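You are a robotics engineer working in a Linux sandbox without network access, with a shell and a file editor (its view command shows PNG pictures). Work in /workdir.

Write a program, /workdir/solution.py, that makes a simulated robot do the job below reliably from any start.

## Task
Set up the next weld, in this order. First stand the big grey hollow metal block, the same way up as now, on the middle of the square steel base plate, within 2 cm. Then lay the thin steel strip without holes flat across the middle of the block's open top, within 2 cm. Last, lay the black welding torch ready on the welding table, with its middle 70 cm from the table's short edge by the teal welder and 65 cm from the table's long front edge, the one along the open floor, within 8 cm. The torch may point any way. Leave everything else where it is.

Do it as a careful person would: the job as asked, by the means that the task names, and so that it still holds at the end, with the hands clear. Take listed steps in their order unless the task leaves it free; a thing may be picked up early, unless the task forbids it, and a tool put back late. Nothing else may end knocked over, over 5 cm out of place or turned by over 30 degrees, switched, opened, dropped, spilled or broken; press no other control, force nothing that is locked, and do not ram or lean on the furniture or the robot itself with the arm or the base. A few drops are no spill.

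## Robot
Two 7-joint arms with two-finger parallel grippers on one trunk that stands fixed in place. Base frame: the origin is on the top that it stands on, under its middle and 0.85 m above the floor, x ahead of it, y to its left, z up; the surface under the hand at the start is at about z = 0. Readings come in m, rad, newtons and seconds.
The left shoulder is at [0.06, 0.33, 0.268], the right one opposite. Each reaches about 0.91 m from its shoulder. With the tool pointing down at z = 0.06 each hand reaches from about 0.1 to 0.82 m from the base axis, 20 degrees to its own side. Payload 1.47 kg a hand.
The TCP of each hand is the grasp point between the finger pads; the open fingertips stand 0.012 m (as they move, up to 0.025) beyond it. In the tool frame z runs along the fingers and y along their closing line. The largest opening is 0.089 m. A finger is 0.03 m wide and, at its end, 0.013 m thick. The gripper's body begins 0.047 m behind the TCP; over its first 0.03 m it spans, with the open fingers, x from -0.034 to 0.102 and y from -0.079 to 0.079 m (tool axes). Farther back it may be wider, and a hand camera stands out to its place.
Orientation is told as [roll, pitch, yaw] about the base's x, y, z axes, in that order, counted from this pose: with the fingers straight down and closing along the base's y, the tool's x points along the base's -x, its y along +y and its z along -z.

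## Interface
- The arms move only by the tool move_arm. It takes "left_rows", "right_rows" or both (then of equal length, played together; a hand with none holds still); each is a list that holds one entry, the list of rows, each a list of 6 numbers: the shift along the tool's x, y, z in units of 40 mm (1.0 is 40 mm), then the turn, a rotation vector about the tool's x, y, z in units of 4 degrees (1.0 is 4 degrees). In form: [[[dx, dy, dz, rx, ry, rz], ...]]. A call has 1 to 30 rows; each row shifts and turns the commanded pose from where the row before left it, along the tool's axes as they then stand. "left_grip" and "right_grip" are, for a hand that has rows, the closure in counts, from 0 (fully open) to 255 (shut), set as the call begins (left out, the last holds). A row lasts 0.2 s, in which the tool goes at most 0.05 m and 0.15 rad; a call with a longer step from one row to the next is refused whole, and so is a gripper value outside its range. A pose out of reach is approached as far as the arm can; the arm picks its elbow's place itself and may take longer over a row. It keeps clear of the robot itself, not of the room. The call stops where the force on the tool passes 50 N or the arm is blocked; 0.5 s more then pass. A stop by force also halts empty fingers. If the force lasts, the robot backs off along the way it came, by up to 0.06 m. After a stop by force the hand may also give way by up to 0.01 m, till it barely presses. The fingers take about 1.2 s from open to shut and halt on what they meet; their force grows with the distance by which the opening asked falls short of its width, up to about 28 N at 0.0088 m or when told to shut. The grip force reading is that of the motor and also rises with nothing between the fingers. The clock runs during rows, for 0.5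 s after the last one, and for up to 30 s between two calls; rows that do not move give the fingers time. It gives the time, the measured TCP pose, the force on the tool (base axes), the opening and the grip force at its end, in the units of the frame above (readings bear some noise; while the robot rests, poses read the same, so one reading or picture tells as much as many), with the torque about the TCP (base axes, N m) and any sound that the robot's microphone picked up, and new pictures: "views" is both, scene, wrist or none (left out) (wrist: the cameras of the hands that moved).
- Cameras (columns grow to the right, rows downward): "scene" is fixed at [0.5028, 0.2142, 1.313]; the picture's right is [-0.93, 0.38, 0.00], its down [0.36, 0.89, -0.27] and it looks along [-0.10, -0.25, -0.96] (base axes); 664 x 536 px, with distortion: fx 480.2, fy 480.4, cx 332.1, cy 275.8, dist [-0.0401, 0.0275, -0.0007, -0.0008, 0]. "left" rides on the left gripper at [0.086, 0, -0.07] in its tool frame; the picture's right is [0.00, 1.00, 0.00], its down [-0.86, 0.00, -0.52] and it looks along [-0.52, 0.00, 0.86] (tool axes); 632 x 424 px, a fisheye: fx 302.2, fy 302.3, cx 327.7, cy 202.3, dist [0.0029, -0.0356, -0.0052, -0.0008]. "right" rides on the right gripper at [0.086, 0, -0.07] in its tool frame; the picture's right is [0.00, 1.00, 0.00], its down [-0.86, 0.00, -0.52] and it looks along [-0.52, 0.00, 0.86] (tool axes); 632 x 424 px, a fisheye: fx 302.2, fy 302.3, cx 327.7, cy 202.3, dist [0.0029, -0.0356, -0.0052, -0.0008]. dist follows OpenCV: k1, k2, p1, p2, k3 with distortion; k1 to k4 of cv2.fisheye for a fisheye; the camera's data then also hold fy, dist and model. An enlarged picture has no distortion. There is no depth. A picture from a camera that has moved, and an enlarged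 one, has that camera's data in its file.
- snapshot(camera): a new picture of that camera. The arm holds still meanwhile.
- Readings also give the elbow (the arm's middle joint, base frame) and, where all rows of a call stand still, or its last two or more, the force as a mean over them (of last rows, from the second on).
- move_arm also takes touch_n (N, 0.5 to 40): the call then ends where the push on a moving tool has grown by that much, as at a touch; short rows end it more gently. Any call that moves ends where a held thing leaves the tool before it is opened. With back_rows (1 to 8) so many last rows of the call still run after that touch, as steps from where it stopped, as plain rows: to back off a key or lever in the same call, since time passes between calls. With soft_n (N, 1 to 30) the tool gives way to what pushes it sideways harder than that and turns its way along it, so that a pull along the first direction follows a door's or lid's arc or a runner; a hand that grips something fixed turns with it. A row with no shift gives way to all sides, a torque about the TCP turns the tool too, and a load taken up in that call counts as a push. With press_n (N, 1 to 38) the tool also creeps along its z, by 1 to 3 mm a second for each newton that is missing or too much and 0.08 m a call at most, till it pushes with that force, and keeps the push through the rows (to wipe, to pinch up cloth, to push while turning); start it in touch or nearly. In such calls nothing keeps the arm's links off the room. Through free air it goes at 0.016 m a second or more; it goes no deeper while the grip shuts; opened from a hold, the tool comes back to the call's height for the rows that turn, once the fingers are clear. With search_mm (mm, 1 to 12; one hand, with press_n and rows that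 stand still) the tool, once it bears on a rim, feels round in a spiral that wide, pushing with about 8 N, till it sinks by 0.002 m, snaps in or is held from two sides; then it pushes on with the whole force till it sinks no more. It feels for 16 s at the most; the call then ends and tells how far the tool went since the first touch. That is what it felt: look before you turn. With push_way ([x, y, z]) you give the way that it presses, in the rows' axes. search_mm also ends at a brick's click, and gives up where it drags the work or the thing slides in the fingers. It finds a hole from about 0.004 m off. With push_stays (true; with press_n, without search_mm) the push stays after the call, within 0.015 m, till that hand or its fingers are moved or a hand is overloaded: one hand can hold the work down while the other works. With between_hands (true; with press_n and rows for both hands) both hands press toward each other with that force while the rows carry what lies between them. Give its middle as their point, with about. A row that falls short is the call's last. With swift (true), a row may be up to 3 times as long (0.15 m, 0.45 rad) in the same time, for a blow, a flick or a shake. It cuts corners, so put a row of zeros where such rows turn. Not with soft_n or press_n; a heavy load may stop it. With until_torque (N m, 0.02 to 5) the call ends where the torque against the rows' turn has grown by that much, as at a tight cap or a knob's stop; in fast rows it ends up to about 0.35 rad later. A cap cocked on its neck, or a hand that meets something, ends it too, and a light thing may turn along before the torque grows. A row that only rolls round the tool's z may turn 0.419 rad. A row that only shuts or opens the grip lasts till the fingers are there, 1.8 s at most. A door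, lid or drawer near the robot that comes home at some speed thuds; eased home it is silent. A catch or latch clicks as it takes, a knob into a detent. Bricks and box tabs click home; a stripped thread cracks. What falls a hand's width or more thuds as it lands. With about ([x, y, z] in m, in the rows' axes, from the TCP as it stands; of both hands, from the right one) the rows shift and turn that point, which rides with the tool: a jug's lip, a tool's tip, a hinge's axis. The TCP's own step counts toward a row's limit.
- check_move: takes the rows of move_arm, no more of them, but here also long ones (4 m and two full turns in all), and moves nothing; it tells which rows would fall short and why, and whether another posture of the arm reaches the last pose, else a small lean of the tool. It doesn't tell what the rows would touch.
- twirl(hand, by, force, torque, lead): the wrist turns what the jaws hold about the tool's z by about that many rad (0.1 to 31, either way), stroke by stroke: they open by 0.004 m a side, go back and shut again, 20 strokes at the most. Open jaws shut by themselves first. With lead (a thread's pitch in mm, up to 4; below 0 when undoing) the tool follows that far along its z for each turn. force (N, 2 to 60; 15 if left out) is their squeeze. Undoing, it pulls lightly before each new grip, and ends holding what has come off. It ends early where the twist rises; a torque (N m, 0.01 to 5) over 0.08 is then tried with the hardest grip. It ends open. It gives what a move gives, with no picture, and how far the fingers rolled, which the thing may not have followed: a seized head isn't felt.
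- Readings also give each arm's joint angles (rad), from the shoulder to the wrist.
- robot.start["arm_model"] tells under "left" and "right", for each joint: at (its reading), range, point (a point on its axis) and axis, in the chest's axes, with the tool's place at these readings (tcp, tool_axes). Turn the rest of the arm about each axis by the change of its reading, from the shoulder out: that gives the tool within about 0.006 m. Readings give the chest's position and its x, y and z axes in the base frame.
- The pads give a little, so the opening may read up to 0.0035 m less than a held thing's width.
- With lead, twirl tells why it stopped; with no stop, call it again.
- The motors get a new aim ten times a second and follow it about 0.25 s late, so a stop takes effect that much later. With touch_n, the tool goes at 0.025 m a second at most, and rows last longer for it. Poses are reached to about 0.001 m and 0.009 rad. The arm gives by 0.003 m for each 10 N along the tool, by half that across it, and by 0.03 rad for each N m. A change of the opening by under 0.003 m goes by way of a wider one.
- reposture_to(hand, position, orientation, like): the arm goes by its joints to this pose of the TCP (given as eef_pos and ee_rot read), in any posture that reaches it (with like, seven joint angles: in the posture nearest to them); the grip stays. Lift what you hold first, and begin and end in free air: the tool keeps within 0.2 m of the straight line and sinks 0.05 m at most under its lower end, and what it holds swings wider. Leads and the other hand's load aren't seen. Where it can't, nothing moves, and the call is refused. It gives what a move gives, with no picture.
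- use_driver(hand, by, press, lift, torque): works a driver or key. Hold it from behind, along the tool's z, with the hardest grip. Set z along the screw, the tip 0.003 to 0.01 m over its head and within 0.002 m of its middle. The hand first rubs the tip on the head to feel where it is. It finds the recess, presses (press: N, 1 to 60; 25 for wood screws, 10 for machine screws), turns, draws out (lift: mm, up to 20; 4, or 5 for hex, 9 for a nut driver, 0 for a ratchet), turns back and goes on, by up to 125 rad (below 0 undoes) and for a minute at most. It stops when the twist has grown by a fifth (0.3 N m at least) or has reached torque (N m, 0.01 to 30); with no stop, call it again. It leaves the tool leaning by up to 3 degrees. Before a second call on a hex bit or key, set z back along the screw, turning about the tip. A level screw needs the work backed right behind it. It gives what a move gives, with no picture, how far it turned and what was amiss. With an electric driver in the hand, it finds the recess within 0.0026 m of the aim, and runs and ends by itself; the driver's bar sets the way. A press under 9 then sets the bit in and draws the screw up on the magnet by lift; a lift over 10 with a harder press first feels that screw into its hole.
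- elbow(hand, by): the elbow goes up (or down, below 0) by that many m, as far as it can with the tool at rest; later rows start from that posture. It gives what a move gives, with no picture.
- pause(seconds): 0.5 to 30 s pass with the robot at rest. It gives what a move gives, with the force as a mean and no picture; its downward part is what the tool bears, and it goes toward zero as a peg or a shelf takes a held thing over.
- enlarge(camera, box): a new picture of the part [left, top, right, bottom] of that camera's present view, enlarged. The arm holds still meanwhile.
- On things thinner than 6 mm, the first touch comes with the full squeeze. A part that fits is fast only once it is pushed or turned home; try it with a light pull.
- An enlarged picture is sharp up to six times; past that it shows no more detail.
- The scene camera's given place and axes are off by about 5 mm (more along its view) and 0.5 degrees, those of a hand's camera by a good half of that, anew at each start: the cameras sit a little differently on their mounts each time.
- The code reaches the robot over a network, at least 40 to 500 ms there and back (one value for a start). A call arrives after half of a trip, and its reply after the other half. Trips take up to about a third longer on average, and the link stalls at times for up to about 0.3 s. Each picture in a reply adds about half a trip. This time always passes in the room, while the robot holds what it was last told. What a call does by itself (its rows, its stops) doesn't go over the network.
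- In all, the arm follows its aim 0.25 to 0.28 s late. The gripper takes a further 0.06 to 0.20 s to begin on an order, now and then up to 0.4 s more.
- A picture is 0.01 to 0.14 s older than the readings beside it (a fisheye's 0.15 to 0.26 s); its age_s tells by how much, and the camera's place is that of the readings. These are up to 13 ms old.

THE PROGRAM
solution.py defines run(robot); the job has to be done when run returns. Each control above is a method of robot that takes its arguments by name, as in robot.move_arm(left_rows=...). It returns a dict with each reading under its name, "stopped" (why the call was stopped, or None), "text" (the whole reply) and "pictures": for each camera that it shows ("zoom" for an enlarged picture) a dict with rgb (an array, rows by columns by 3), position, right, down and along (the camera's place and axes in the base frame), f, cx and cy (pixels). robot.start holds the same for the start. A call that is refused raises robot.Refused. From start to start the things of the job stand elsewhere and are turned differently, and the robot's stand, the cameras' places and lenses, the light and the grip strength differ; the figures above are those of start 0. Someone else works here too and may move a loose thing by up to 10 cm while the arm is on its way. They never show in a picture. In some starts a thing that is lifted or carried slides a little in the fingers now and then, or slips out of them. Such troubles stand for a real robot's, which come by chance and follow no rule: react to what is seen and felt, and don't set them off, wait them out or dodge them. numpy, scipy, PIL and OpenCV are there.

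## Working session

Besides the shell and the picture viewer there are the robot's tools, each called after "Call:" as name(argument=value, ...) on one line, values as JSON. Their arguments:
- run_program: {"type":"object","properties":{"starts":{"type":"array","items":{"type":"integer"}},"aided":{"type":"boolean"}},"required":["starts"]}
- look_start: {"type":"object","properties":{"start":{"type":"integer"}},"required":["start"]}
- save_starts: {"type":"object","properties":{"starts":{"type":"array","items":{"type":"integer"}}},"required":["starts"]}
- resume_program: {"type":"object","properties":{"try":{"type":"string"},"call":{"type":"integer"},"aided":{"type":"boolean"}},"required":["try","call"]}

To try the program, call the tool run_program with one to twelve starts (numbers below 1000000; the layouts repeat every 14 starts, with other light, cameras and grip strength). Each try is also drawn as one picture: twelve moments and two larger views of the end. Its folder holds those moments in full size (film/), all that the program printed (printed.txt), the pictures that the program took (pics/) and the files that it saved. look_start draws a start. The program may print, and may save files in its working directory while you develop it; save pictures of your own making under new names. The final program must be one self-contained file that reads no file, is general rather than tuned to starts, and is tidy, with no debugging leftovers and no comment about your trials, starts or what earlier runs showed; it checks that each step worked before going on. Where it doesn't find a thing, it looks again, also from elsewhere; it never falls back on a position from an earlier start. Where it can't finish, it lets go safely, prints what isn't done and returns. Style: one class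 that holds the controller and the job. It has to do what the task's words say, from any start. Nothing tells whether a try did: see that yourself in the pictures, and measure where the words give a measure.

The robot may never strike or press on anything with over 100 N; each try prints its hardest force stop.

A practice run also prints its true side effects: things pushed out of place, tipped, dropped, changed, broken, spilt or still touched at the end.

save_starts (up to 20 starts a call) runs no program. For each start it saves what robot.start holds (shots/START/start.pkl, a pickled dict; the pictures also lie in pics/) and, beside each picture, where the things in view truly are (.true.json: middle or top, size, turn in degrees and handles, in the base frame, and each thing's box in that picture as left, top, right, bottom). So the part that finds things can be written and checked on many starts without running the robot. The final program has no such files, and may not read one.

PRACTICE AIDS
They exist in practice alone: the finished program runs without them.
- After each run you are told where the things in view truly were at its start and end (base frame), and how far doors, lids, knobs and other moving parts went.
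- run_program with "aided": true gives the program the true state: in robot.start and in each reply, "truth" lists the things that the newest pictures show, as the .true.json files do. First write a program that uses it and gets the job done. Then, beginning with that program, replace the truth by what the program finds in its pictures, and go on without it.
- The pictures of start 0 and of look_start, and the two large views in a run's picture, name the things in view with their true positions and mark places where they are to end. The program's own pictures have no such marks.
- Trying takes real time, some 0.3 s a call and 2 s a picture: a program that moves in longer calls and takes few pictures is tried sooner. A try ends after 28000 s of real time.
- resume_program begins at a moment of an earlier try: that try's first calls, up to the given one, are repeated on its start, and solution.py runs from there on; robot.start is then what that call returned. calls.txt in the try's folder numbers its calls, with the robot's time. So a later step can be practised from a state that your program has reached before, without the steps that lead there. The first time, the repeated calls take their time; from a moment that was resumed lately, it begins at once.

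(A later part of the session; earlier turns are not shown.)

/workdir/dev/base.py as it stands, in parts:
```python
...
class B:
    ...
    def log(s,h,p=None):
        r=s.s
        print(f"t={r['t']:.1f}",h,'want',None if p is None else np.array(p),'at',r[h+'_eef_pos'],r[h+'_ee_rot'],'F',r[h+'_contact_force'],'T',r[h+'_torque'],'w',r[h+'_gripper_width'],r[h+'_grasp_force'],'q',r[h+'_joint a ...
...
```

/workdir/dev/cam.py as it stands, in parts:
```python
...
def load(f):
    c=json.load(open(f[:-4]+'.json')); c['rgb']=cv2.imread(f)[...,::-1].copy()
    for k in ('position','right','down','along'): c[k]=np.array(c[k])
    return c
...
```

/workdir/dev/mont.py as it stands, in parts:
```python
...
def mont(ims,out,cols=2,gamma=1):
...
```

View /workdir/v/m.png

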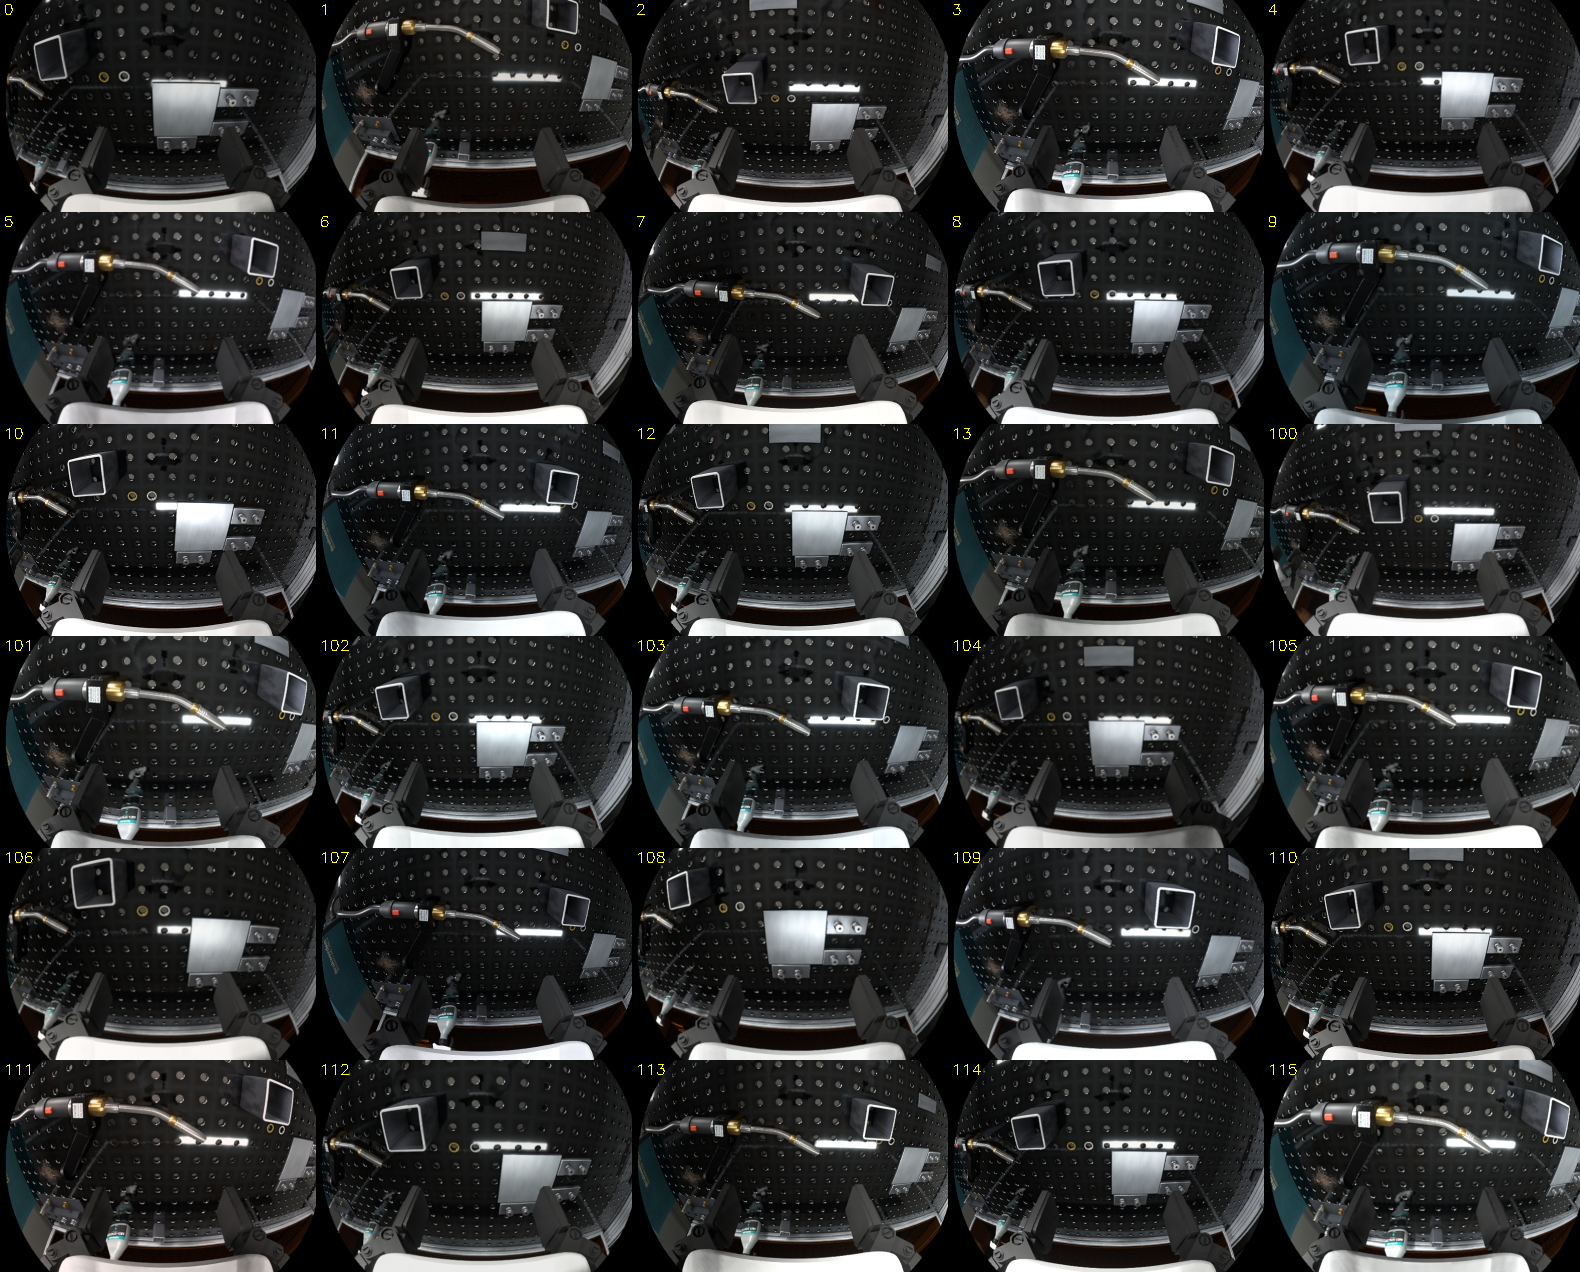

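View /workdir/v/m2.png

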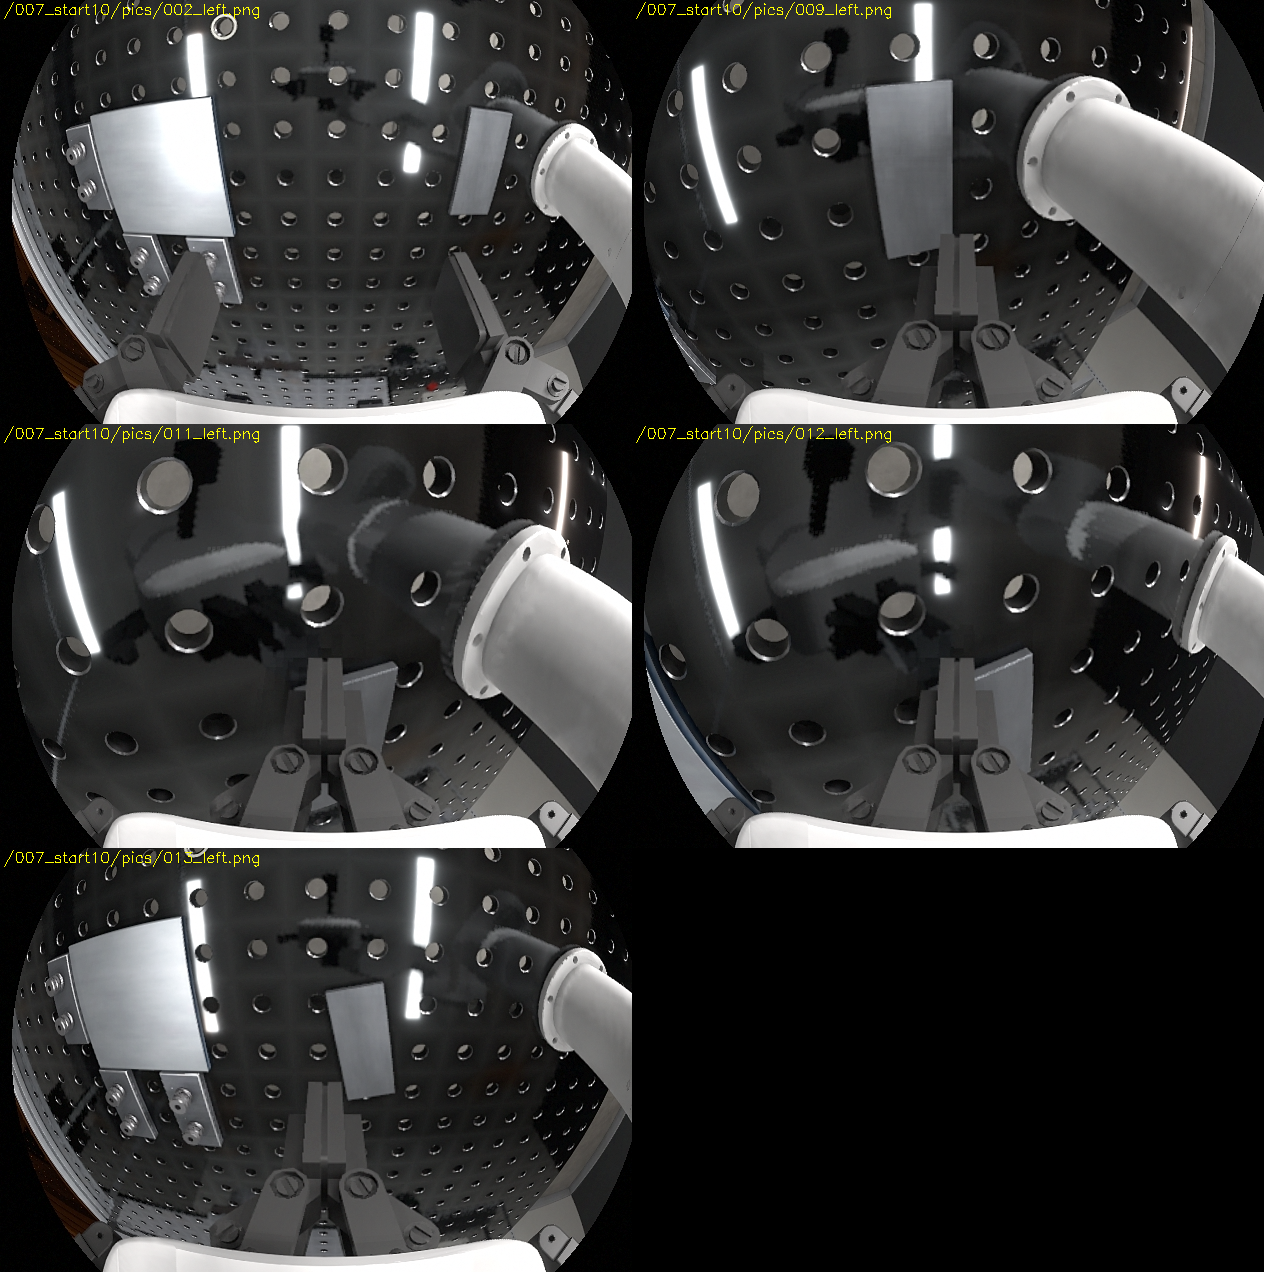

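```bash
cd /workdir/dev; cat > vis.py <<'E'
from collections import namedtuple

import cv2
import numpy as np
from scipy import ndimage
from scipy.optimize import least_squares
from scipy.spatial.transform import Rotation

UP = np.array([0.0, 0.0, 1.0])

# A shape is a set of rectangles in a thing's top face: (x, y, half x, half y, sign), where sign is
# +1 if the inside is the brighter side. Turning a thing by `period` leaves its look unchanged.
Shape = namedtuple("Shape", "name rectangles top period")
BLOCK = Shape("block", [(0, 0, 0.040, 0.040, 1), (0, 0, 0.035, 0.035, -1)], 0.0965, np.pi / 2)
STRIP = Shape("strip", [(0, 0, 0.060, 0.025, 1)], 0.006, np.pi)
PLATE = Shape("base plate", [(0, 0, 0.079, 0.079, 1)], 0.008, np.pi / 2)
TORCH = Shape("torch", [(0, 0, 0.013, 0.0165, 1), (-0.087, 0, 0.0105, 0.0072, 1)], 0.054, 2 * np.pi)

Fit = namedtuple("Fit", "pose support")


def turn_z(angle):
    return Rotation.from_rotvec([0, 0, angle]).as_matrix()


def axes_of(pose):
    return Rotation.from_euler("ZYX", pose[3:]).as_matrix()


def remount(picture, mount):
    """The picture with its camera shifted and turned by `mount`, in the camera's own axes."""
    axes = picture["axes"]
    return dict(picture, position=picture["position"] + axes.T @ mount[:3],
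                axes=Rotation.from_rotvec(mount[3:]).as_matrix() @ axes)


def project(picture, points):
    """Pixels of points in the base frame; far outside the picture for points out of sight."""
    x, y, z = np.moveaxis((points - picture["position"]) @ picture["axes"].T, -1, 0)
    if picture["model"] == "fisheye":
        radius = np.hypot(x, y) + 1e-12
        angle = np.arctan2(radius, z)
        scale = angle * np.polyval([*picture["dist"][::-1], 1], angle ** 2) / radius
        x, y, seen = x * scale, y * scale, angle < 1.1
    else:
        k1, k2, p1, p2, k3 = picture["dist"]
        x, y = x / np.maximum(z, 1e-3), y / np.maximum(z, 1e-3)
        r2 = x * x + y * y
        scale, seen = np.polyval([k3, k2, k1, 1], r2), (z > 0) & (r2 < 2)
        x, y = (x * scale + 2 * p1 * x * y + p2 * (r2 + 2 * x * x),
                y * scale + 2 * p2 * x * y + p1 * (r2 + 2 * y * y))
    pixels = np.stack([picture["f"] * x + picture["cx"], picture["fy"] * y + picture["cy"]], -1)
    return np.where(seen[..., None], pixels, -1000.0)


def sample(image, pixels):
    pixels = pixels.astype(np.float32)
    return cv2.remap(image, pixels[..., 0], pixels[..., 1], cv2.INTER_LINEAR)


def prepare(raw, opening=None):
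    """Adds to a picture its axes, its grey values and a mask of what the hand does not hide."""
    picture = dict(raw, position=np.array(raw["position"], float),
                   axes=np.array([raw["right"], raw["down"], raw["along"]], float))
    picture["grey"] = cv2.GaussianBlur(raw["rgb"].astype(np.float32).mean(2), (0, 0), 0.7)
    clear = np.ones(picture["grey"].shape, np.float32)
    if opening is not None:
        camera = dict(picture, position=np.array([0.086, 0, -0.07]),
                      axes=np.array([[0, 1, 0], [-0.856, 0, -0.517], [-0.517, 0, 0.856]]))
        for side in (-1, 1):
            corners = [(x, side * (opening / 2 + y), z) for x in (-0.019, 0.019)
                       for y, z in ((-0.004, fingertip(opening) + 0.004), (0.017, fingertip(opening) + 0.004),
                                    (-0.012, -0.06), (0.04, -0.04))]
            outline = cv2.convexHull(project(camera, np.array(corners)).astype(np.int32))
            cv2.fillConvexPoly(clear, outline, 0)
        clear[int(project(camera, np.array([0.034, 0, -0.04]))[1]):] = 0
    picture["clear"] = clear
    return picture


def fingertip(opening):
    """How far the fingertips stand beyond the TCP."""
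    return float(np.interp(opening, [0.033, 0.047, 0.054, 0.065, 0.0745, 0.089],
                           [0.0248, 0.0234, 0.0224, 0.0200, 0.0174, 0.0124]))


def level_grid(area, height, step):
    """Points of the level rectangle area = (x0, x1, y0, y1), as rows along x and columns along y."""
    x, y = np.meshgrid(np.arange(area[0], area[1], step), np.arange(area[2], area[3], step), indexing="ij")
    return np.stack([x, y, np.full_like(x, height)], -1)


def around(point, radius):
    return point[0] - radius, point[0] + radius, point[1] - radius, point[1] + radius


def outline(shape):
    """Points along a shape's edges and the directions from their bright to their dark side."""
    points, normals = [], []
    for x, y, half_x, half_y, sign in shape.rectangles:
        for normal in np.array([(1, 0, 0), (-1, 0, 0), (0, 1, 0), (0, -1, 0)], float):
            tangent, half = np.cross(UP, normal), np.array([half_x, half_y, 0])
            for share in np.linspace(-0.8, 0.8, 15):
                points.append((x, y, 0) + half * (normal + share * tangent))
                normals.append(sign * normal)
    return np.array(points), np.array(normals)


def trace_edges(picture, shape, pose, reach):
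    """Looks within `reach` pixels of each outline point for its edge.

    Gives the points, the pixels found, the edges' normals in the picture, and which were found."""
    points, normals = outline(shape)
    axes = axes_of(pose)
    pixels, across, along = (project(picture, pose[:3] + p @ axes.T) for p in (
        points, points + 1e-3 * normals, points + 1e-3 * np.cross(UP, normals)))
    normal = (along - pixels)[:, ::-1] * (1, -1)
    normal *= np.sign(np.sum(normal * (across - pixels), 1))[:, None]
    normal /= np.linalg.norm(normal, axis=1)[:, None] + 1e-9
    offsets = np.arange(-reach - 1, reach + 1.01, 0.25)
    line = pixels[:, None] + offsets[:, None] * normal[:, None]
    tangent = normal[:, None, ::-1] * (1, -1)
    grey = np.mean([sample(picture["grey"], line + k * tangent) for k in (-1, 0, 1)], 0)
    drop = grey[:, :-8] - grey[:, 8:]
    contrast = drop / (grey[:, :-8] + grey[:, 8:] + 30)
    offsets = offsets[4:-4]
    peak = (drop == ndimage.maximum_filter1d(drop, 5, axis=1)) & (contrast > 0.02)
    peak[:, [0, -1]] = False
    merit = np.where(peak, np.minimum(contrast, 0.15) * (1 - 0.5 * (offsets / reach) ** 2), 0)
    found = (merit.max(1) > 0) & (sample(picture["clear"], pixels[None])[0] > 0.99)
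    return points, pixels + offsets[merit.argmax(1)][:, None] * normal, normal, found


def misfit(picture, pose, edges):
    """Distances in pixels between traced edges and where the pose puts them."""
    points, pixels, normals, found = edges
    expected = project(picture, pose[:3] + points[found] @ axes_of(pose).T)
    return np.sum((expected - pixels[found]) * normals[found], 1)


def fit_shape(picture, shape, pose, level=True, reach=0.008):
    """Draws a pose onto the shape's edges; if `level`, its height and tilt stay as given."""
    pose = np.array(pose, float)
    free = [0, 1, 3] if level else [0, 1, 2, 3, 4, 5]
    stiffness = np.array([10, 10, 60, 1, 6, 6])[free]
    pixels = max(3.0, reach * picture["f"] / np.linalg.norm(pose[:3] - picture["position"]))
    for span in (pixels, max(3.0, pixels / 2), 3.0):
        edges = trace_edges(picture, shape, pose, span)

        def errors(change):
            moved = pose.copy()
            moved[free] += change
            return np.concatenate([misfit(picture, moved, edges), stiffness * change])

        pose[free] += least_squares(errors, np.zeros(len(free)), loss="cauchy", f_scale=span / 4,
                                    x_scale=1 / stiffness, max_nfev=15).x
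    edges = trace_edges(picture, shape, pose, 3.0)
    return Fit(pose, np.sum(np.abs(misfit(picture, pose, edges)) < 1.3) / len(edges[0]))


def roughness(picture, shape, pose):
    """The share of a rectangle's inside that holds edges, as of holes or pins."""
    _, _, half_x, half_y, _ = shape.rectangles[0]
    grid = level_grid((0.006 - half_x, half_x - 0.006, 0.006 - half_y, half_y - 0.006), 0, 0.002)
    grey = np.log(sample(picture["grey"], project(picture, pose[:3] + grid @ axes_of(pose).T)) + 20)
    return np.mean(np.hypot(*np.gradient(grey)) > 0.05)


def rectangle_guesses(picture, shape, area, height, count=4):
    """The level poses within `area` at which the picture best shows the shape's four sides."""
    step = 0.002
    _, _, half_x, half_y, _ = shape.rectangles[0]
    margin = np.hypot(half_x, half_y)
    grid = level_grid(np.add(area, [-margin, margin, -margin, margin]), height, step)
    pixels = project(picture, grid)
    clear = cv2.erode(sample(picture["clear"], pixels), np.ones((5, 5))) > 0.99
    slopes = np.array(np.gradient(cv2.GaussianBlur(np.log(sample(picture["grey"], pixels) + 20), (0, 0), 0.8)))
    strength = np.hypot(*slopes) * clear
    layers = np.dstack([*(slopes * clear / (strength + 0.05)), np.minimum(strength / 0.1, 1)]).astype(np.float32)
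    size = int(np.hypot(*strength.shape))
    best, best_yaw = np.full(strength.shape, -1.0, np.float32), np.zeros(strength.shape)
    for yaw in np.arange(0, shape.period, np.radians(4)):
        turn = turn_z(yaw)[:2, :2]
        warp = np.c_[turn.T, np.array(strength.shape[::-1]) / 2 - turn.T @ (size / 2, size / 2)]
        turned = cv2.warpAffine(layers, warp, (size, size), flags=cv2.INTER_LINEAR | cv2.WARP_INVERSE_MAP)
        sides = []
        for axis in (0, 1):
            slope = turned[..., :2] @ turn[:, axis].astype(np.float32)
            for _, _, *halves, sign in shape.rectangles:
                along = ndimage.uniform_filter1d(slope, int(1.8 * halves[1 - axis] / step) | 1, axis=1 - axis)
                shift = round(halves[axis] / step)
                sides += [ndimage.maximum_filter1d(np.roll(way * sign * along, way * shift, axis), 2, axis)
                          for way in (-1, 1)]
        score = 0.75 * np.mean(sides, 0) + 0.25 * np.min(sides, 0)
        if len(shape.rectangles) == 1:
            inside = [int((2 * half - 0.014) / step) | 1 for half in (half_y, half_x)]
            score -= cv2.blur(turned[..., 2], inside)
        score = cv2.warpAffine(score, warp, strength.shape[::-1])
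        best_yaw[score > best] = yaw
        best = np.maximum(best, score)
    peaks = np.argwhere((best == ndimage.maximum_filter(best, 9)) & (best > 0.1))
    peaks = sorted(map(tuple, peaks), key=lambda peak: -best[peak])[:count]
    return [np.array([*grid[peak], best_yaw[peak], 0, 0, best[peak]]) for peak in peaks]
E
cat > t1.py <<'E'
import sys,json,time
from vis import *
from cam import load
np.set_printoptions(precision=3,suppress=True,linewidth=200)
N={'hollow metal block':BLOCK,'steel test strip':STRIP,'steel base plate':PLATE}
for s in list(range(14))+list(range(100,106)):
  for c in ('scene','left'):
    f=f'../shots/{s}/pics/000_{c}.png'
    pic=prepare(load(f),None if c=='scene' else 0.089)
    T={t['name']:t for t in json.load(open(f[:-4]+'.true.json'))['things']}
    for n,sh in N.items():
        if n not in T: continue
        t0=time.time()
        g=rectangle_guesses(pic,sh,(0.1,0.75,-0.2,0.6),sh.top)
        t1=time.time()
        out=[]
        for p in g:
            fit=fit_shape(pic,sh,p[:6]); e=(fit.pose[:2]-T[n]['centre'][:2])*1000
            ok=np.hypot(*e)<35
            out.append(f"{'*' if ok else ' '}{p[6]:.2f}/{fit.support:.2f}/{roughness(pic,sh,fit.pose):.2f}"+(f"({e[0]:.0f},{e[1]:.0f})" if ok else ''))
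        print(s,c,sh.name,f'{t1-t0:.1f}+{time.time()-t1:.1f}s',*out)
E
python t1.py
```

```text
0 scene block 1.4+0.2s *0.80/1.00/0.66(19,5) *0.26/0.64/0.67(-5,5)  0.23/0.57/0.60 *0.23/0.67/0.69(19,28)
0 scene strip 1.7+0.2s  0.27/0.43/0.09  0.27/0.72/0.25  0.25/0.50/0.00  0.25/0.53/0.00
0 scene base plate 1.2+0.2s *0.56/0.93/0.03(19,4)  0.17/0.32/0.06  0.12/0.45/0.09  0.12/0.55/0.10
0 left block 1.8+0.2s *0.77/1.00/0.25(-0,3)  0.32/0.49/0.46  0.29/0.58/0.44  0.28/0.46/0.56
0 left strip 2.0+0.1s  0.28/0.50/0.00  0.25/0.48/0.00  0.22/0.50/0.00  0.20/0.50/0.00
0 left base plate 1.2+0.1s *0.51/0.87/0.00(-1,1) *0.50/0.62/0.05(-10,1)
1 scene block 1.7+0.3s *0.79/1.00/0.66(-9,7)  0.27/0.62/0.73  0.25/0.54/0.50  0.25/0.52/0.73
1 scene strip 1.9+0.2s *0.71/1.00/0.00(-13,6)  0.30/0.50/0.00  0.25/0.42/0.12  0.24/0.50/0.02
1 scene base plate 1.1+0.2s *0.28/0.78/0.14(-13,9)  0.24/0.37/0.02  0.20/0.37/0.03  0.17/0.30/0.03
1 left block 1.5+0.2s *0.87/0.98/0.29(-5,-2) *0.33/0.55/0.40(9,-2) *0.31/0.64/0.35(-5,-22)  0.29/0.64/0.62
1 left strip 2.0+0.2s  0.32/0.50/0.00 *0.31/0.62/0.12(-4,-2)  0.25/0.50/0.00  0.23/0.53/0.00
1 left base plate 1.5+0.1s *0.59/0.97/0.00(-5,-3) *0.16/0.52/0.11(-29,-3)  0.15/0.25/0.05  0.13/0.25/0.06
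2 scene block 2.0+0.2s *0.35/0.81/0.61(-16,-1)  0.21/0.62/0.27  0.18/0.66/0.26  0.18/0.59/0.35
2 scene strip 2.1+0.2s *0.66/1.00/0.00(-19,-3)  0.28/0.50/0.00  0.27/0.63/0.03  0.25/0.62/0.16
2 scene base plate 1.5+0.2s *0.64/0.85/0.00(-16,-0)  0.16/0.47/0.03  0.12/0.62/0.14  0.10/0.37/0.08
2 left block 1.5+0.3s *0.84/1.00/0.43(-2,-2)  0.28/0.38/0.36  0.28/0.33/0.34 *0.28/0.53/0.46(-2,-29)
2 left strip 2.3+0.2s  0.28/0.50/0.00 *0.26/0.52/0.13(-1,-1)  0.24/0.50/0.00  0.24/0.50/0.00
2 left base plate 1.5+0.2s *0.42/0.80/0.00(-2,-3)  0.14/0.23/0.04  0.13/0.27/0.05  0.12/0.22/0.04
3 scene block 2.1+0.2s *0.64/0.94/0.62(-8,-0) *0.26/0.67/0.64(-21,-1)  0.23/0.57/0.25 *0.22/0.57/0.69(9,-0)
3 scene strip 1.8+0.2s *0.69/1.00/0.00(-8,-2)  0.31/0.50/0.00  0.28/0.73/0.18  0.27/0.70/0.01
3 scene base plate 1.4+0.3s *0.67/0.98/0.00(-9,1)  0.20/0.52/0.01  0.18/0.45/0.03  0.12/0.40/0.12
3 left block 1.4+0.2s *0.86/1.00/0.45(3,-4) *0.32/0.55/0.53(16,-4) *0.31/0.44/0.46(3,-26)  0.29/0.65/0.33
3 left strip 1.8+0.1s  0.31/0.50/0.00  0.27/0.50/0.00  0.25/0.50/0.00 *0.22/0.38/0.13(4,-4)
3 left base plate 1.1+0.2s *0.44/0.72/0.00(2,-7)  0.14/0.23/0.02  0.14/0.25/0.04  0.13/0.25/0.05
4 scene block 1.9+0.3s *0.77/1.00/0.69(2,3) *0.25/0.62/0.75(-19,3) *0.25/0.62/0.77(2,24)  0.24/0.56/0.57
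4 scene strip 1.9+0.2s *0.54/1.00/0.00(3,3)  0.29/0.50/0.00  0.25/0.38/0.00  0.23/0.50/0.00
4 scene base plate 1.2+0.1s *0.63/0.88/0.00(1,4)  0.24/0.45/0.01  0.22/0.47/0.00  0.18/0.30/0.00
4 left block 1.5+0.3s *0.73/1.00/0.47(-0,-0) *0.36/0.55/0.42(-0,-24) *0.29/0.49/0.53(15,-0)  0.27/0.49/0.24
4 left strip 1.8+0.1s  0.27/0.50/0.00  0.27/0.48/0.00  0.26/0.50/0.00  0.23/0.52/0.00
4 left base plate 1.4+0.1s *0.48/0.65/0.00(-4,-3)
5 scene block 1.8+0.2s *0.82/1.00/0.65(10,2) *0.29/0.64/0.54(-20,2) *0.26/0.56/0.71(29,2)  0.24/0.62/0.25
5 scene strip 1.6+0.1s  0.28/0.50/0.00  0.26/0.63/0.18  0.26/0.52/0.00  0.25/0.50/0.00
5 scene base plate 1.1+0.2s *0.67/0.78/0.00(12,2)  0.15/0.42/0.05  0.14/0.43/0.11
5 left block 1.3+0.2s *0.87/0.88/0.34(-4,1) *0.34/0.53/0.45(9,1) *0.28/0.50/0.36(-4,-20) *0.26/0.51/0.40(-23,0)
5 left strip 1.7+0.1s  0.29/0.50/0.00  0.26/0.42/0.00  0.25/0.48/0.00  0.19/0.50/0.00
5 left base plate 1.1+0.1s *0.54/0.88/0.00(-4,3)  0.14/0.25/0.55
6 scene block 1.5+0.2s *0.41/0.85/0.58(8,6)  0.23/0.54/0.24  0.21/0.57/0.27  0.20/0.43/0.42
6 scene strip 1.8+0.2s  0.28/0.45/0.01  0.28/0.50/0.00  0.27/0.37/0.00  0.27/0.55/0.01
6 scene base plate 1.2+0.2s *0.67/0.80/0.00(6,8) *0.16/0.40/0.07(7,34)  0.16/0.40/0.07  0.12/0.23/0.05
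6 left block 1.4+0.3s *0.85/0.99/0.37(-3,1) *0.33/0.58/0.42(-3,-15)  0.29/0.37/0.28  0.28/0.34/0.26
6 left strip 1.7+0.1s *0.70/1.00/0.00(-3,0)  0.27/0.50/0.00  0.24/0.50/0.00  0.24/0.50/0.00
6 left base plate 1.1+0.1s *0.54/1.00/0.00(-5,-1) *0.23/0.67/0.14(-33,-0) *0.17/0.55/0.07(-17,-0)
7 scene block 1.3+0.2s *0.77/1.00/0.56(-2,-3) *0.25/0.56/0.59(-2,-18)  0.24/0.45/0.53  0.23/0.53/0.55
7 scene strip 1.6+0.1s *0.32/0.85/0.00(0,-1)  0.30/0.68/0.19  0.27/0.50/0.00  0.26/0.50/0.00
7 scene base plate 1.1+0.3s *0.67/0.75/0.00(5,-4) *0.14/0.33/0.11(5,28) *0.14/0.40/0.14(2,34)  0.13/0.25/0.04
7 left block 1.3+0.2s *0.85/1.00/0.42(-1,-3)  0.29/0.31/0.31 *0.28/0.56/0.45(-1,-25)  0.27/0.42/0.40
7 left strip 1.6+0.1s *0.67/1.00/0.00(0,-5)  0.27/0.50/0.00  0.25/0.50/0.00  0.24/0.50/0.00
7 left base plate 1.2+0.1s *0.42/0.80/0.01(-1,-4)  0.11/0.40/0.15
8 scene block 1.3+0.2s *0.73/1.00/0.69(1,2) *0.27/0.67/0.78(2,25)  0.25/0.58/0.62 *0.25/0.72/0.76(-14,1)
8 scene strip 1.7+0.1s  0.30/0.52/0.00  0.24/0.50/0.00  0.23/0.50/0.00  0.23/0.50/0.00
8 scene base plate 1.1+0.2s *0.65/0.87/0.00(-1,2)  0.18/0.43/0.03  0.18/0.40/0.07  0.13/0.40/0.07
8 left block 1.3+0.2s *0.86/0.98/0.44(0,-1) *0.34/0.70/0.51(14,-1) *0.28/0.45/0.33(0,-30)  0.27/0.48/0.28
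8 left strip 1.5+0.1s  0.26/0.50/0.00  0.26/0.50/0.00  0.25/0.50/0.00  0.17/0.48/0.00
8 left base plate 1.1+0.1s *0.49/0.85/0.00(2,-0) *0.22/0.60/0.11(-21,-0)
9 scene block 1.4+0.2s *0.78/1.00/0.64(-2,4)  0.28/0.62/0.61 *0.27/0.75/0.72(-17,4) *0.25/0.70/0.61(-2,-13)
9 scene strip 1.7+0.1s  0.28/0.50/0.00  0.24/0.50/0.00  0.24/0.50/0.00  0.23/0.50/0.00
9 scene base plate 1.2+0.2s *0.64/0.78/0.00(-2,3)  0.19/0.38/0.05  0.15/0.35/0.08  0.15/0.45/0.04
9 left block 1.4+0.2s *0.74/0.51/0.32(0,-7) *0.37/0.51/0.55(23,-7)  0.28/0.55/0.44  0.28/0.42/0.41
9 left strip 1.6+0.1s *0.26/0.47/0.14(-2,-11)  0.26/0.50/0.00  0.25/0.50/0.00  0.24/0.50/0.00
9 left base plate 1.2+0.2s *0.57/1.00/0.00(2,-3)  0.16/0.27/0.03  0.12/0.30/0.42  0.12/0.33/0.39
10 scene block 1.7+0.2s *0.44/0.91/0.66(4,-3) *0.19/0.61/0.60(4,21)  0.19/0.72/0.34  0.18/0.67/0.27
10 scene strip 1.8+0.1s  0.29/0.53/0.00  0.26/0.67/0.02 *0.25/0.78/0.06(6,-5)  0.24/0.50/0.00
10 scene base plate 1.3+0.2s *0.60/0.95/0.00(6,-6)  0.24/0.50/0.01  0.22/0.48/0.04  0.15/0.47/0.05
10 left block 1.4+0.2s *0.87/0.93/0.32(-5,-1) *0.35/0.56/0.38(-5,-19) *0.28/0.53/0.45(27,-2)  0.27/0.55/0.42
10 left strip 1.8+0.1s  0.29/0.50/0.00  0.28/0.48/0.00  0.28/0.45/0.00  0.24/0.50/0.00
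10 left base plate 1.3+0.1s *0.56/0.92/0.00(-5,-1)  0.13/0.32/0.35
11 scene block 1.7+0.3s *0.60/1.00/0.66(9,-0) *0.21/0.71/0.64(9,25) *0.20/0.62/0.67(-7,-1)  0.20/0.66/0.32
11 scene strip 1.8+0.2s  0.24/0.47/0.00  0.23/0.50/0.00  0.23/0.53/0.00  0.23/0.58/0.01
11 scene base plate 1.2+0.2s *0.58/0.93/0.00(13,-1)  0.24/0.48/0.01  0.20/0.47/0.04 *0.13/0.58/0.09(13,25)
11 left block 1.5+0.2s *0.86/0.94/0.31(-4,-2) *0.31/0.59/0.50(18,-2) *0.31/0.60/0.39(-4,-13)  0.28/0.54/0.50
11 left strip 1.6+0.1s  0.29/0.50/0.00  0.28/0.47/0.00  0.26/0.50/0.00  0.20/0.50/0.00
11 left base plate 1.2+0.1s *0.55/0.92/0.00(-4,-1)  0.11/0.23/0.29  0.10/0.25/0.27
12 scene block 1.3+0.2s *0.47/0.84/0.57(-7,-10)  0.24/0.51/0.21  0.21/0.52/0.28  0.21/0.57/0.24
12 scene strip 1.6+0.1s *0.48/1.00/0.12(-8,-11)  0.27/0.50/0.00  0.26/0.50/0.00 *0.26/0.73/0.15(-8,-31)
12 scene base plate 1.1+0.2s *0.66/0.92/0.00(-6,-10)  0.17/0.43/0.06 *0.14/0.53/0.13(-7,27)  0.10/0.58/0.14
12 left block 1.3+0.2s *0.86/0.98/0.32(1,-2) *0.33/0.65/0.44(16,-2)  0.29/0.62/0.28  0.28/0.48/0.25
12 left strip 1.5+0.1s *0.34/0.75/0.00(2,-1)  0.29/0.50/0.00  0.26/0.50/0.00  0.24/0.50/0.00
12 left base plate 1.1+0.2s *0.59/1.00/0.00(2,-2) *0.26/0.60/0.09(-18,-2)  0.14/0.32/0.06  0.11/0.28/0.09
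13 scene block 1.3+0.2s *0.50/0.89/0.56(15,2)  0.20/0.46/0.61  0.19/0.68/0.33  0.19/0.38/0.66
13 scene strip 1.6+0.1s *0.57/1.00/0.03(17,1)  0.30/0.52/0.00  0.23/0.58/0.02  0.23/0.50/0.00
13 scene base plate 1.1+0.1s *0.57/0.87/0.00(15,3)  0.20/0.48/0.04  0.12/0.62/0.13  0.12/0.40/0.03
13 left block 1.3+0.2s *0.88/0.95/0.33(-3,-3) *0.28/0.54/0.35(-4,-32) *0.28/0.62/0.40(12,-3)  0.28/0.53/0.56
13 left strip 1.6+0.1s  0.28/0.50/0.00  0.27/0.55/0.00  0.26/0.50/0.00  0.22/0.45/0.00
13 left base plate 1.3+0.1s *0.63/0.97/0.00(-3,-3) *0.19/0.58/0.10(-22,-3)  0.12/0.52/0.12
100 scene block 1.6+0.2s *0.73/1.00/0.58(1,5) *0.25/0.73/0.55(2,-14) *0.25/0.62/0.70(1,31) *0.23/0.68/0.62(17,5)
100 scene strip 1.8+0.1s *0.69/1.00/0.00(0,4)  0.29/0.50/0.00  0.26/0.50/0.00  0.24/0.50/0.00
100 scene base plate 1.1+0.2s *0.67/1.00/0.00(1,7)  0.25/0.43/0.03  0.18/0.50/0.00  0.18/0.37/0.06
100 left block 1.3+0.2s *0.72/1.00/0.43(4,2)  0.27/0.53/0.22  0.25/0.46/0.37  0.25/0.57/0.21
100 left strip 1.7+0.1s  0.28/0.50/0.00  0.27/0.50/0.00  0.23/0.50/0.00 *0.22/0.43/0.12(8,0)
100 left base plate 1.1+0.1s *0.36/0.63/0.02(1,-2)  0.13/0.22/0.04  0.13/0.23/0.04  0.13/0.22/0.04
101 scene block 1.3+0.2s *0.76/1.00/0.88(-9,1) *0.28/0.64/0.89(-8,16)  0.24/0.62/0.48  0.23/0.55/0.41
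101 scene strip 1.6+0.2s *0.68/1.00/0.00(-9,2)  0.30/0.50/0.00  0.28/0.52/0.00  0.24/0.50/0.00
101 scene base plate 1.2+0.2s *0.62/0.82/0.00(-7,-2)  0.23/0.40/0.02 *0.20/0.52/0.11(-8,-23)  0.19/0.40/0.04
101 left block 1.3+0.2s *0.86/1.00/0.44(-2,2) *0.32/0.57/0.46(-2,-17) *0.30/0.71/0.52(9,2)  0.28/0.47/0.36
101 left strip 1.6+0.2s *0.76/1.00/0.00(-2,2)  0.27/0.50/0.00  0.27/0.50/0.00  0.25/0.50/0.00
101 left base plate 1.2+0.1s *0.49/0.83/0.00(-1,2) *0.19/0.62/0.12(-27,2)  0.11/0.20/0.32
102 scene block 1.4+0.2s *0.73/1.00/0.64(-2,0)  0.29/0.59/0.40 *0.23/0.68/0.66(-2,-15) *0.23/0.57/0.58(-2,34)
102 scene strip 1.6+0.1s *0.46/1.00/0.02(-1,0)  0.27/0.50/0.00  0.23/0.45/0.00  0.23/0.48/0.00
102 scene base plate 1.1+0.2s *0.62/0.88/0.00(-4,-0)  0.20/0.43/0.03  0.17/0.37/0.04  0.15/0.43/0.09
102 left block 1.6+0.2s *0.85/1.00/0.36(-1,-2) *0.31/0.62/0.47(13,-2)  0.26/0.36/0.37 *0.25/0.62/0.40(-1,-12)
102 left strip 2.0+0.1s  0.29/0.50/0.00  0.28/0.50/0.00  0.24/0.50/0.00  0.22/0.50/0.00
102 left base plate 1.5+0.2s *0.42/0.58/0.00(-4,-5) *0.24/0.38/0.08(-22,-4)  0.11/0.22/0.41  0.10/0.23/0.50
103 scene block 1.9+0.3s *0.75/1.00/0.68(1,-11) *0.24/0.67/0.72(-12,-11)  0.24/0.53/0.26 *0.24/0.60/0.74(2,5)
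103 scene strip 2.3+0.2s  0.32/0.50/0.00  0.27/0.43/0.00  0.23/0.50/0.00  0.22/0.50/0.00
103 scene base plate 1.5+0.2s *0.63/0.78/0.00(2,-11)  0.28/0.47/0.02  0.24/0.37/0.00  0.19/0.45/0.07
103 left block 1.9+0.3s *0.79/1.00/0.33(-1,2)  0.29/0.64/0.30  0.29/0.61/0.32  0.28/0.50/0.23
103 left strip 2.2+0.2s  0.28/0.47/0.00  0.28/0.50/0.00  0.26/0.50/0.00  0.25/0.48/0.00
103 left base plate 1.5+0.3s *0.59/0.97/0.00(-2,-1) *0.18/0.50/0.11(-25,-1)  0.12/0.42/0.12  0.11/0.25/0.27
104 scene block 2.0+0.3s *0.77/1.00/0.69(2,12) *0.27/0.77/0.73(-14,12) *0.23/0.63/0.55(2,-12) *0.23/0.68/0.73(2,29)
104 scene strip 2.4+0.2s *0.57/0.97/0.05(2,13)  0.32/0.83/0.16  0.28/0.50/0.00  0.25/0.42/0.03
104 scene base plate 1.6+0.3s *0.63/0.80/0.00(2,13)  0.20/0.40/0.06  0.15/0.47/0.03  0.13/0.53/0.11
104 left block 1.7+0.2s *0.76/1.00/0.32(-0,3) *0.29/0.55/0.45(19,2)  0.28/0.62/0.35  0.28/0.51/0.41
104 left strip 2.2+0.2s *0.71/1.00/0.00(0,1)  0.29/0.50/0.00  0.21/0.50/0.00  0.21/0.50/0.00
104 left base plate 1.7+0.1s *0.47/0.92/0.00(-1,1)  0.10/0.32/0.32
105 scene block 2.2+0.2s *0.76/1.00/0.65(2,2) *0.29/0.68/0.64(2,35) *0.25/0.70/0.64(18,2) *0.24/0.67/0.73(2,17)
105 scene strip 2.1+0.3s *0.62/0.98/0.00(3,-1)  0.29/0.50/0.00  0.29/0.78/0.17  0.26/0.75/0.18
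105 left block 1.7+0.3s *0.42/0.93/0.53(2,-19)  0.26/0.57/0.24  0.25/0.41/0.25  0.25/0.29/0.22
105 left strip 2.2+0.2s *0.67/0.97/0.00(-2,-9)  0.14/0.23/0.12  0.12/0.20/0.08  0.12/0.17/0.47
```

```bash
cd /workdir/dev; python - <<'E'
from vis import *; import cam; from mont import mont
np.set_printoptions(precision=4,suppress=True,linewidth=200)
ims=[]
for f in ['../runs/003_start0/pics/061_right.png','../runs/004_start0/pics/002_right.png']:
    p=prepare(cam.load(f),0.089)
    fit=fit_shape(p,TORCH,[0.4505,-0.349,0.054,np.radians(82),0,0]); print(fit)
    for z in (0.054,):
        res=0.0002
        g=level_grid((-0.12,0.06,-0.09,0.05),z-0.054,res)
        im=sample(p['rgb'],project(p,fit.pose[:3]+g@axes_of(fit.pose).T))
        ims.append(cam.grid((255*(im/255.)**.55).astype(np.uint8),-0.12,-0.09,res,0.01))
mont(ims,'../v/m.png',2)
E
```

```text
Fit(pose=array([ 0.4567, -0.3484,  0.054 ,  1.3832,  0.    ,  0.    ]), support=np.float64(0.5916666666666667))
Fit(pose=array([ 0.4557, -0.3485,  0.054 ,  1.394 ,  0.    ,  0.    ]), support=np.float64(0.49166666666666664))
```

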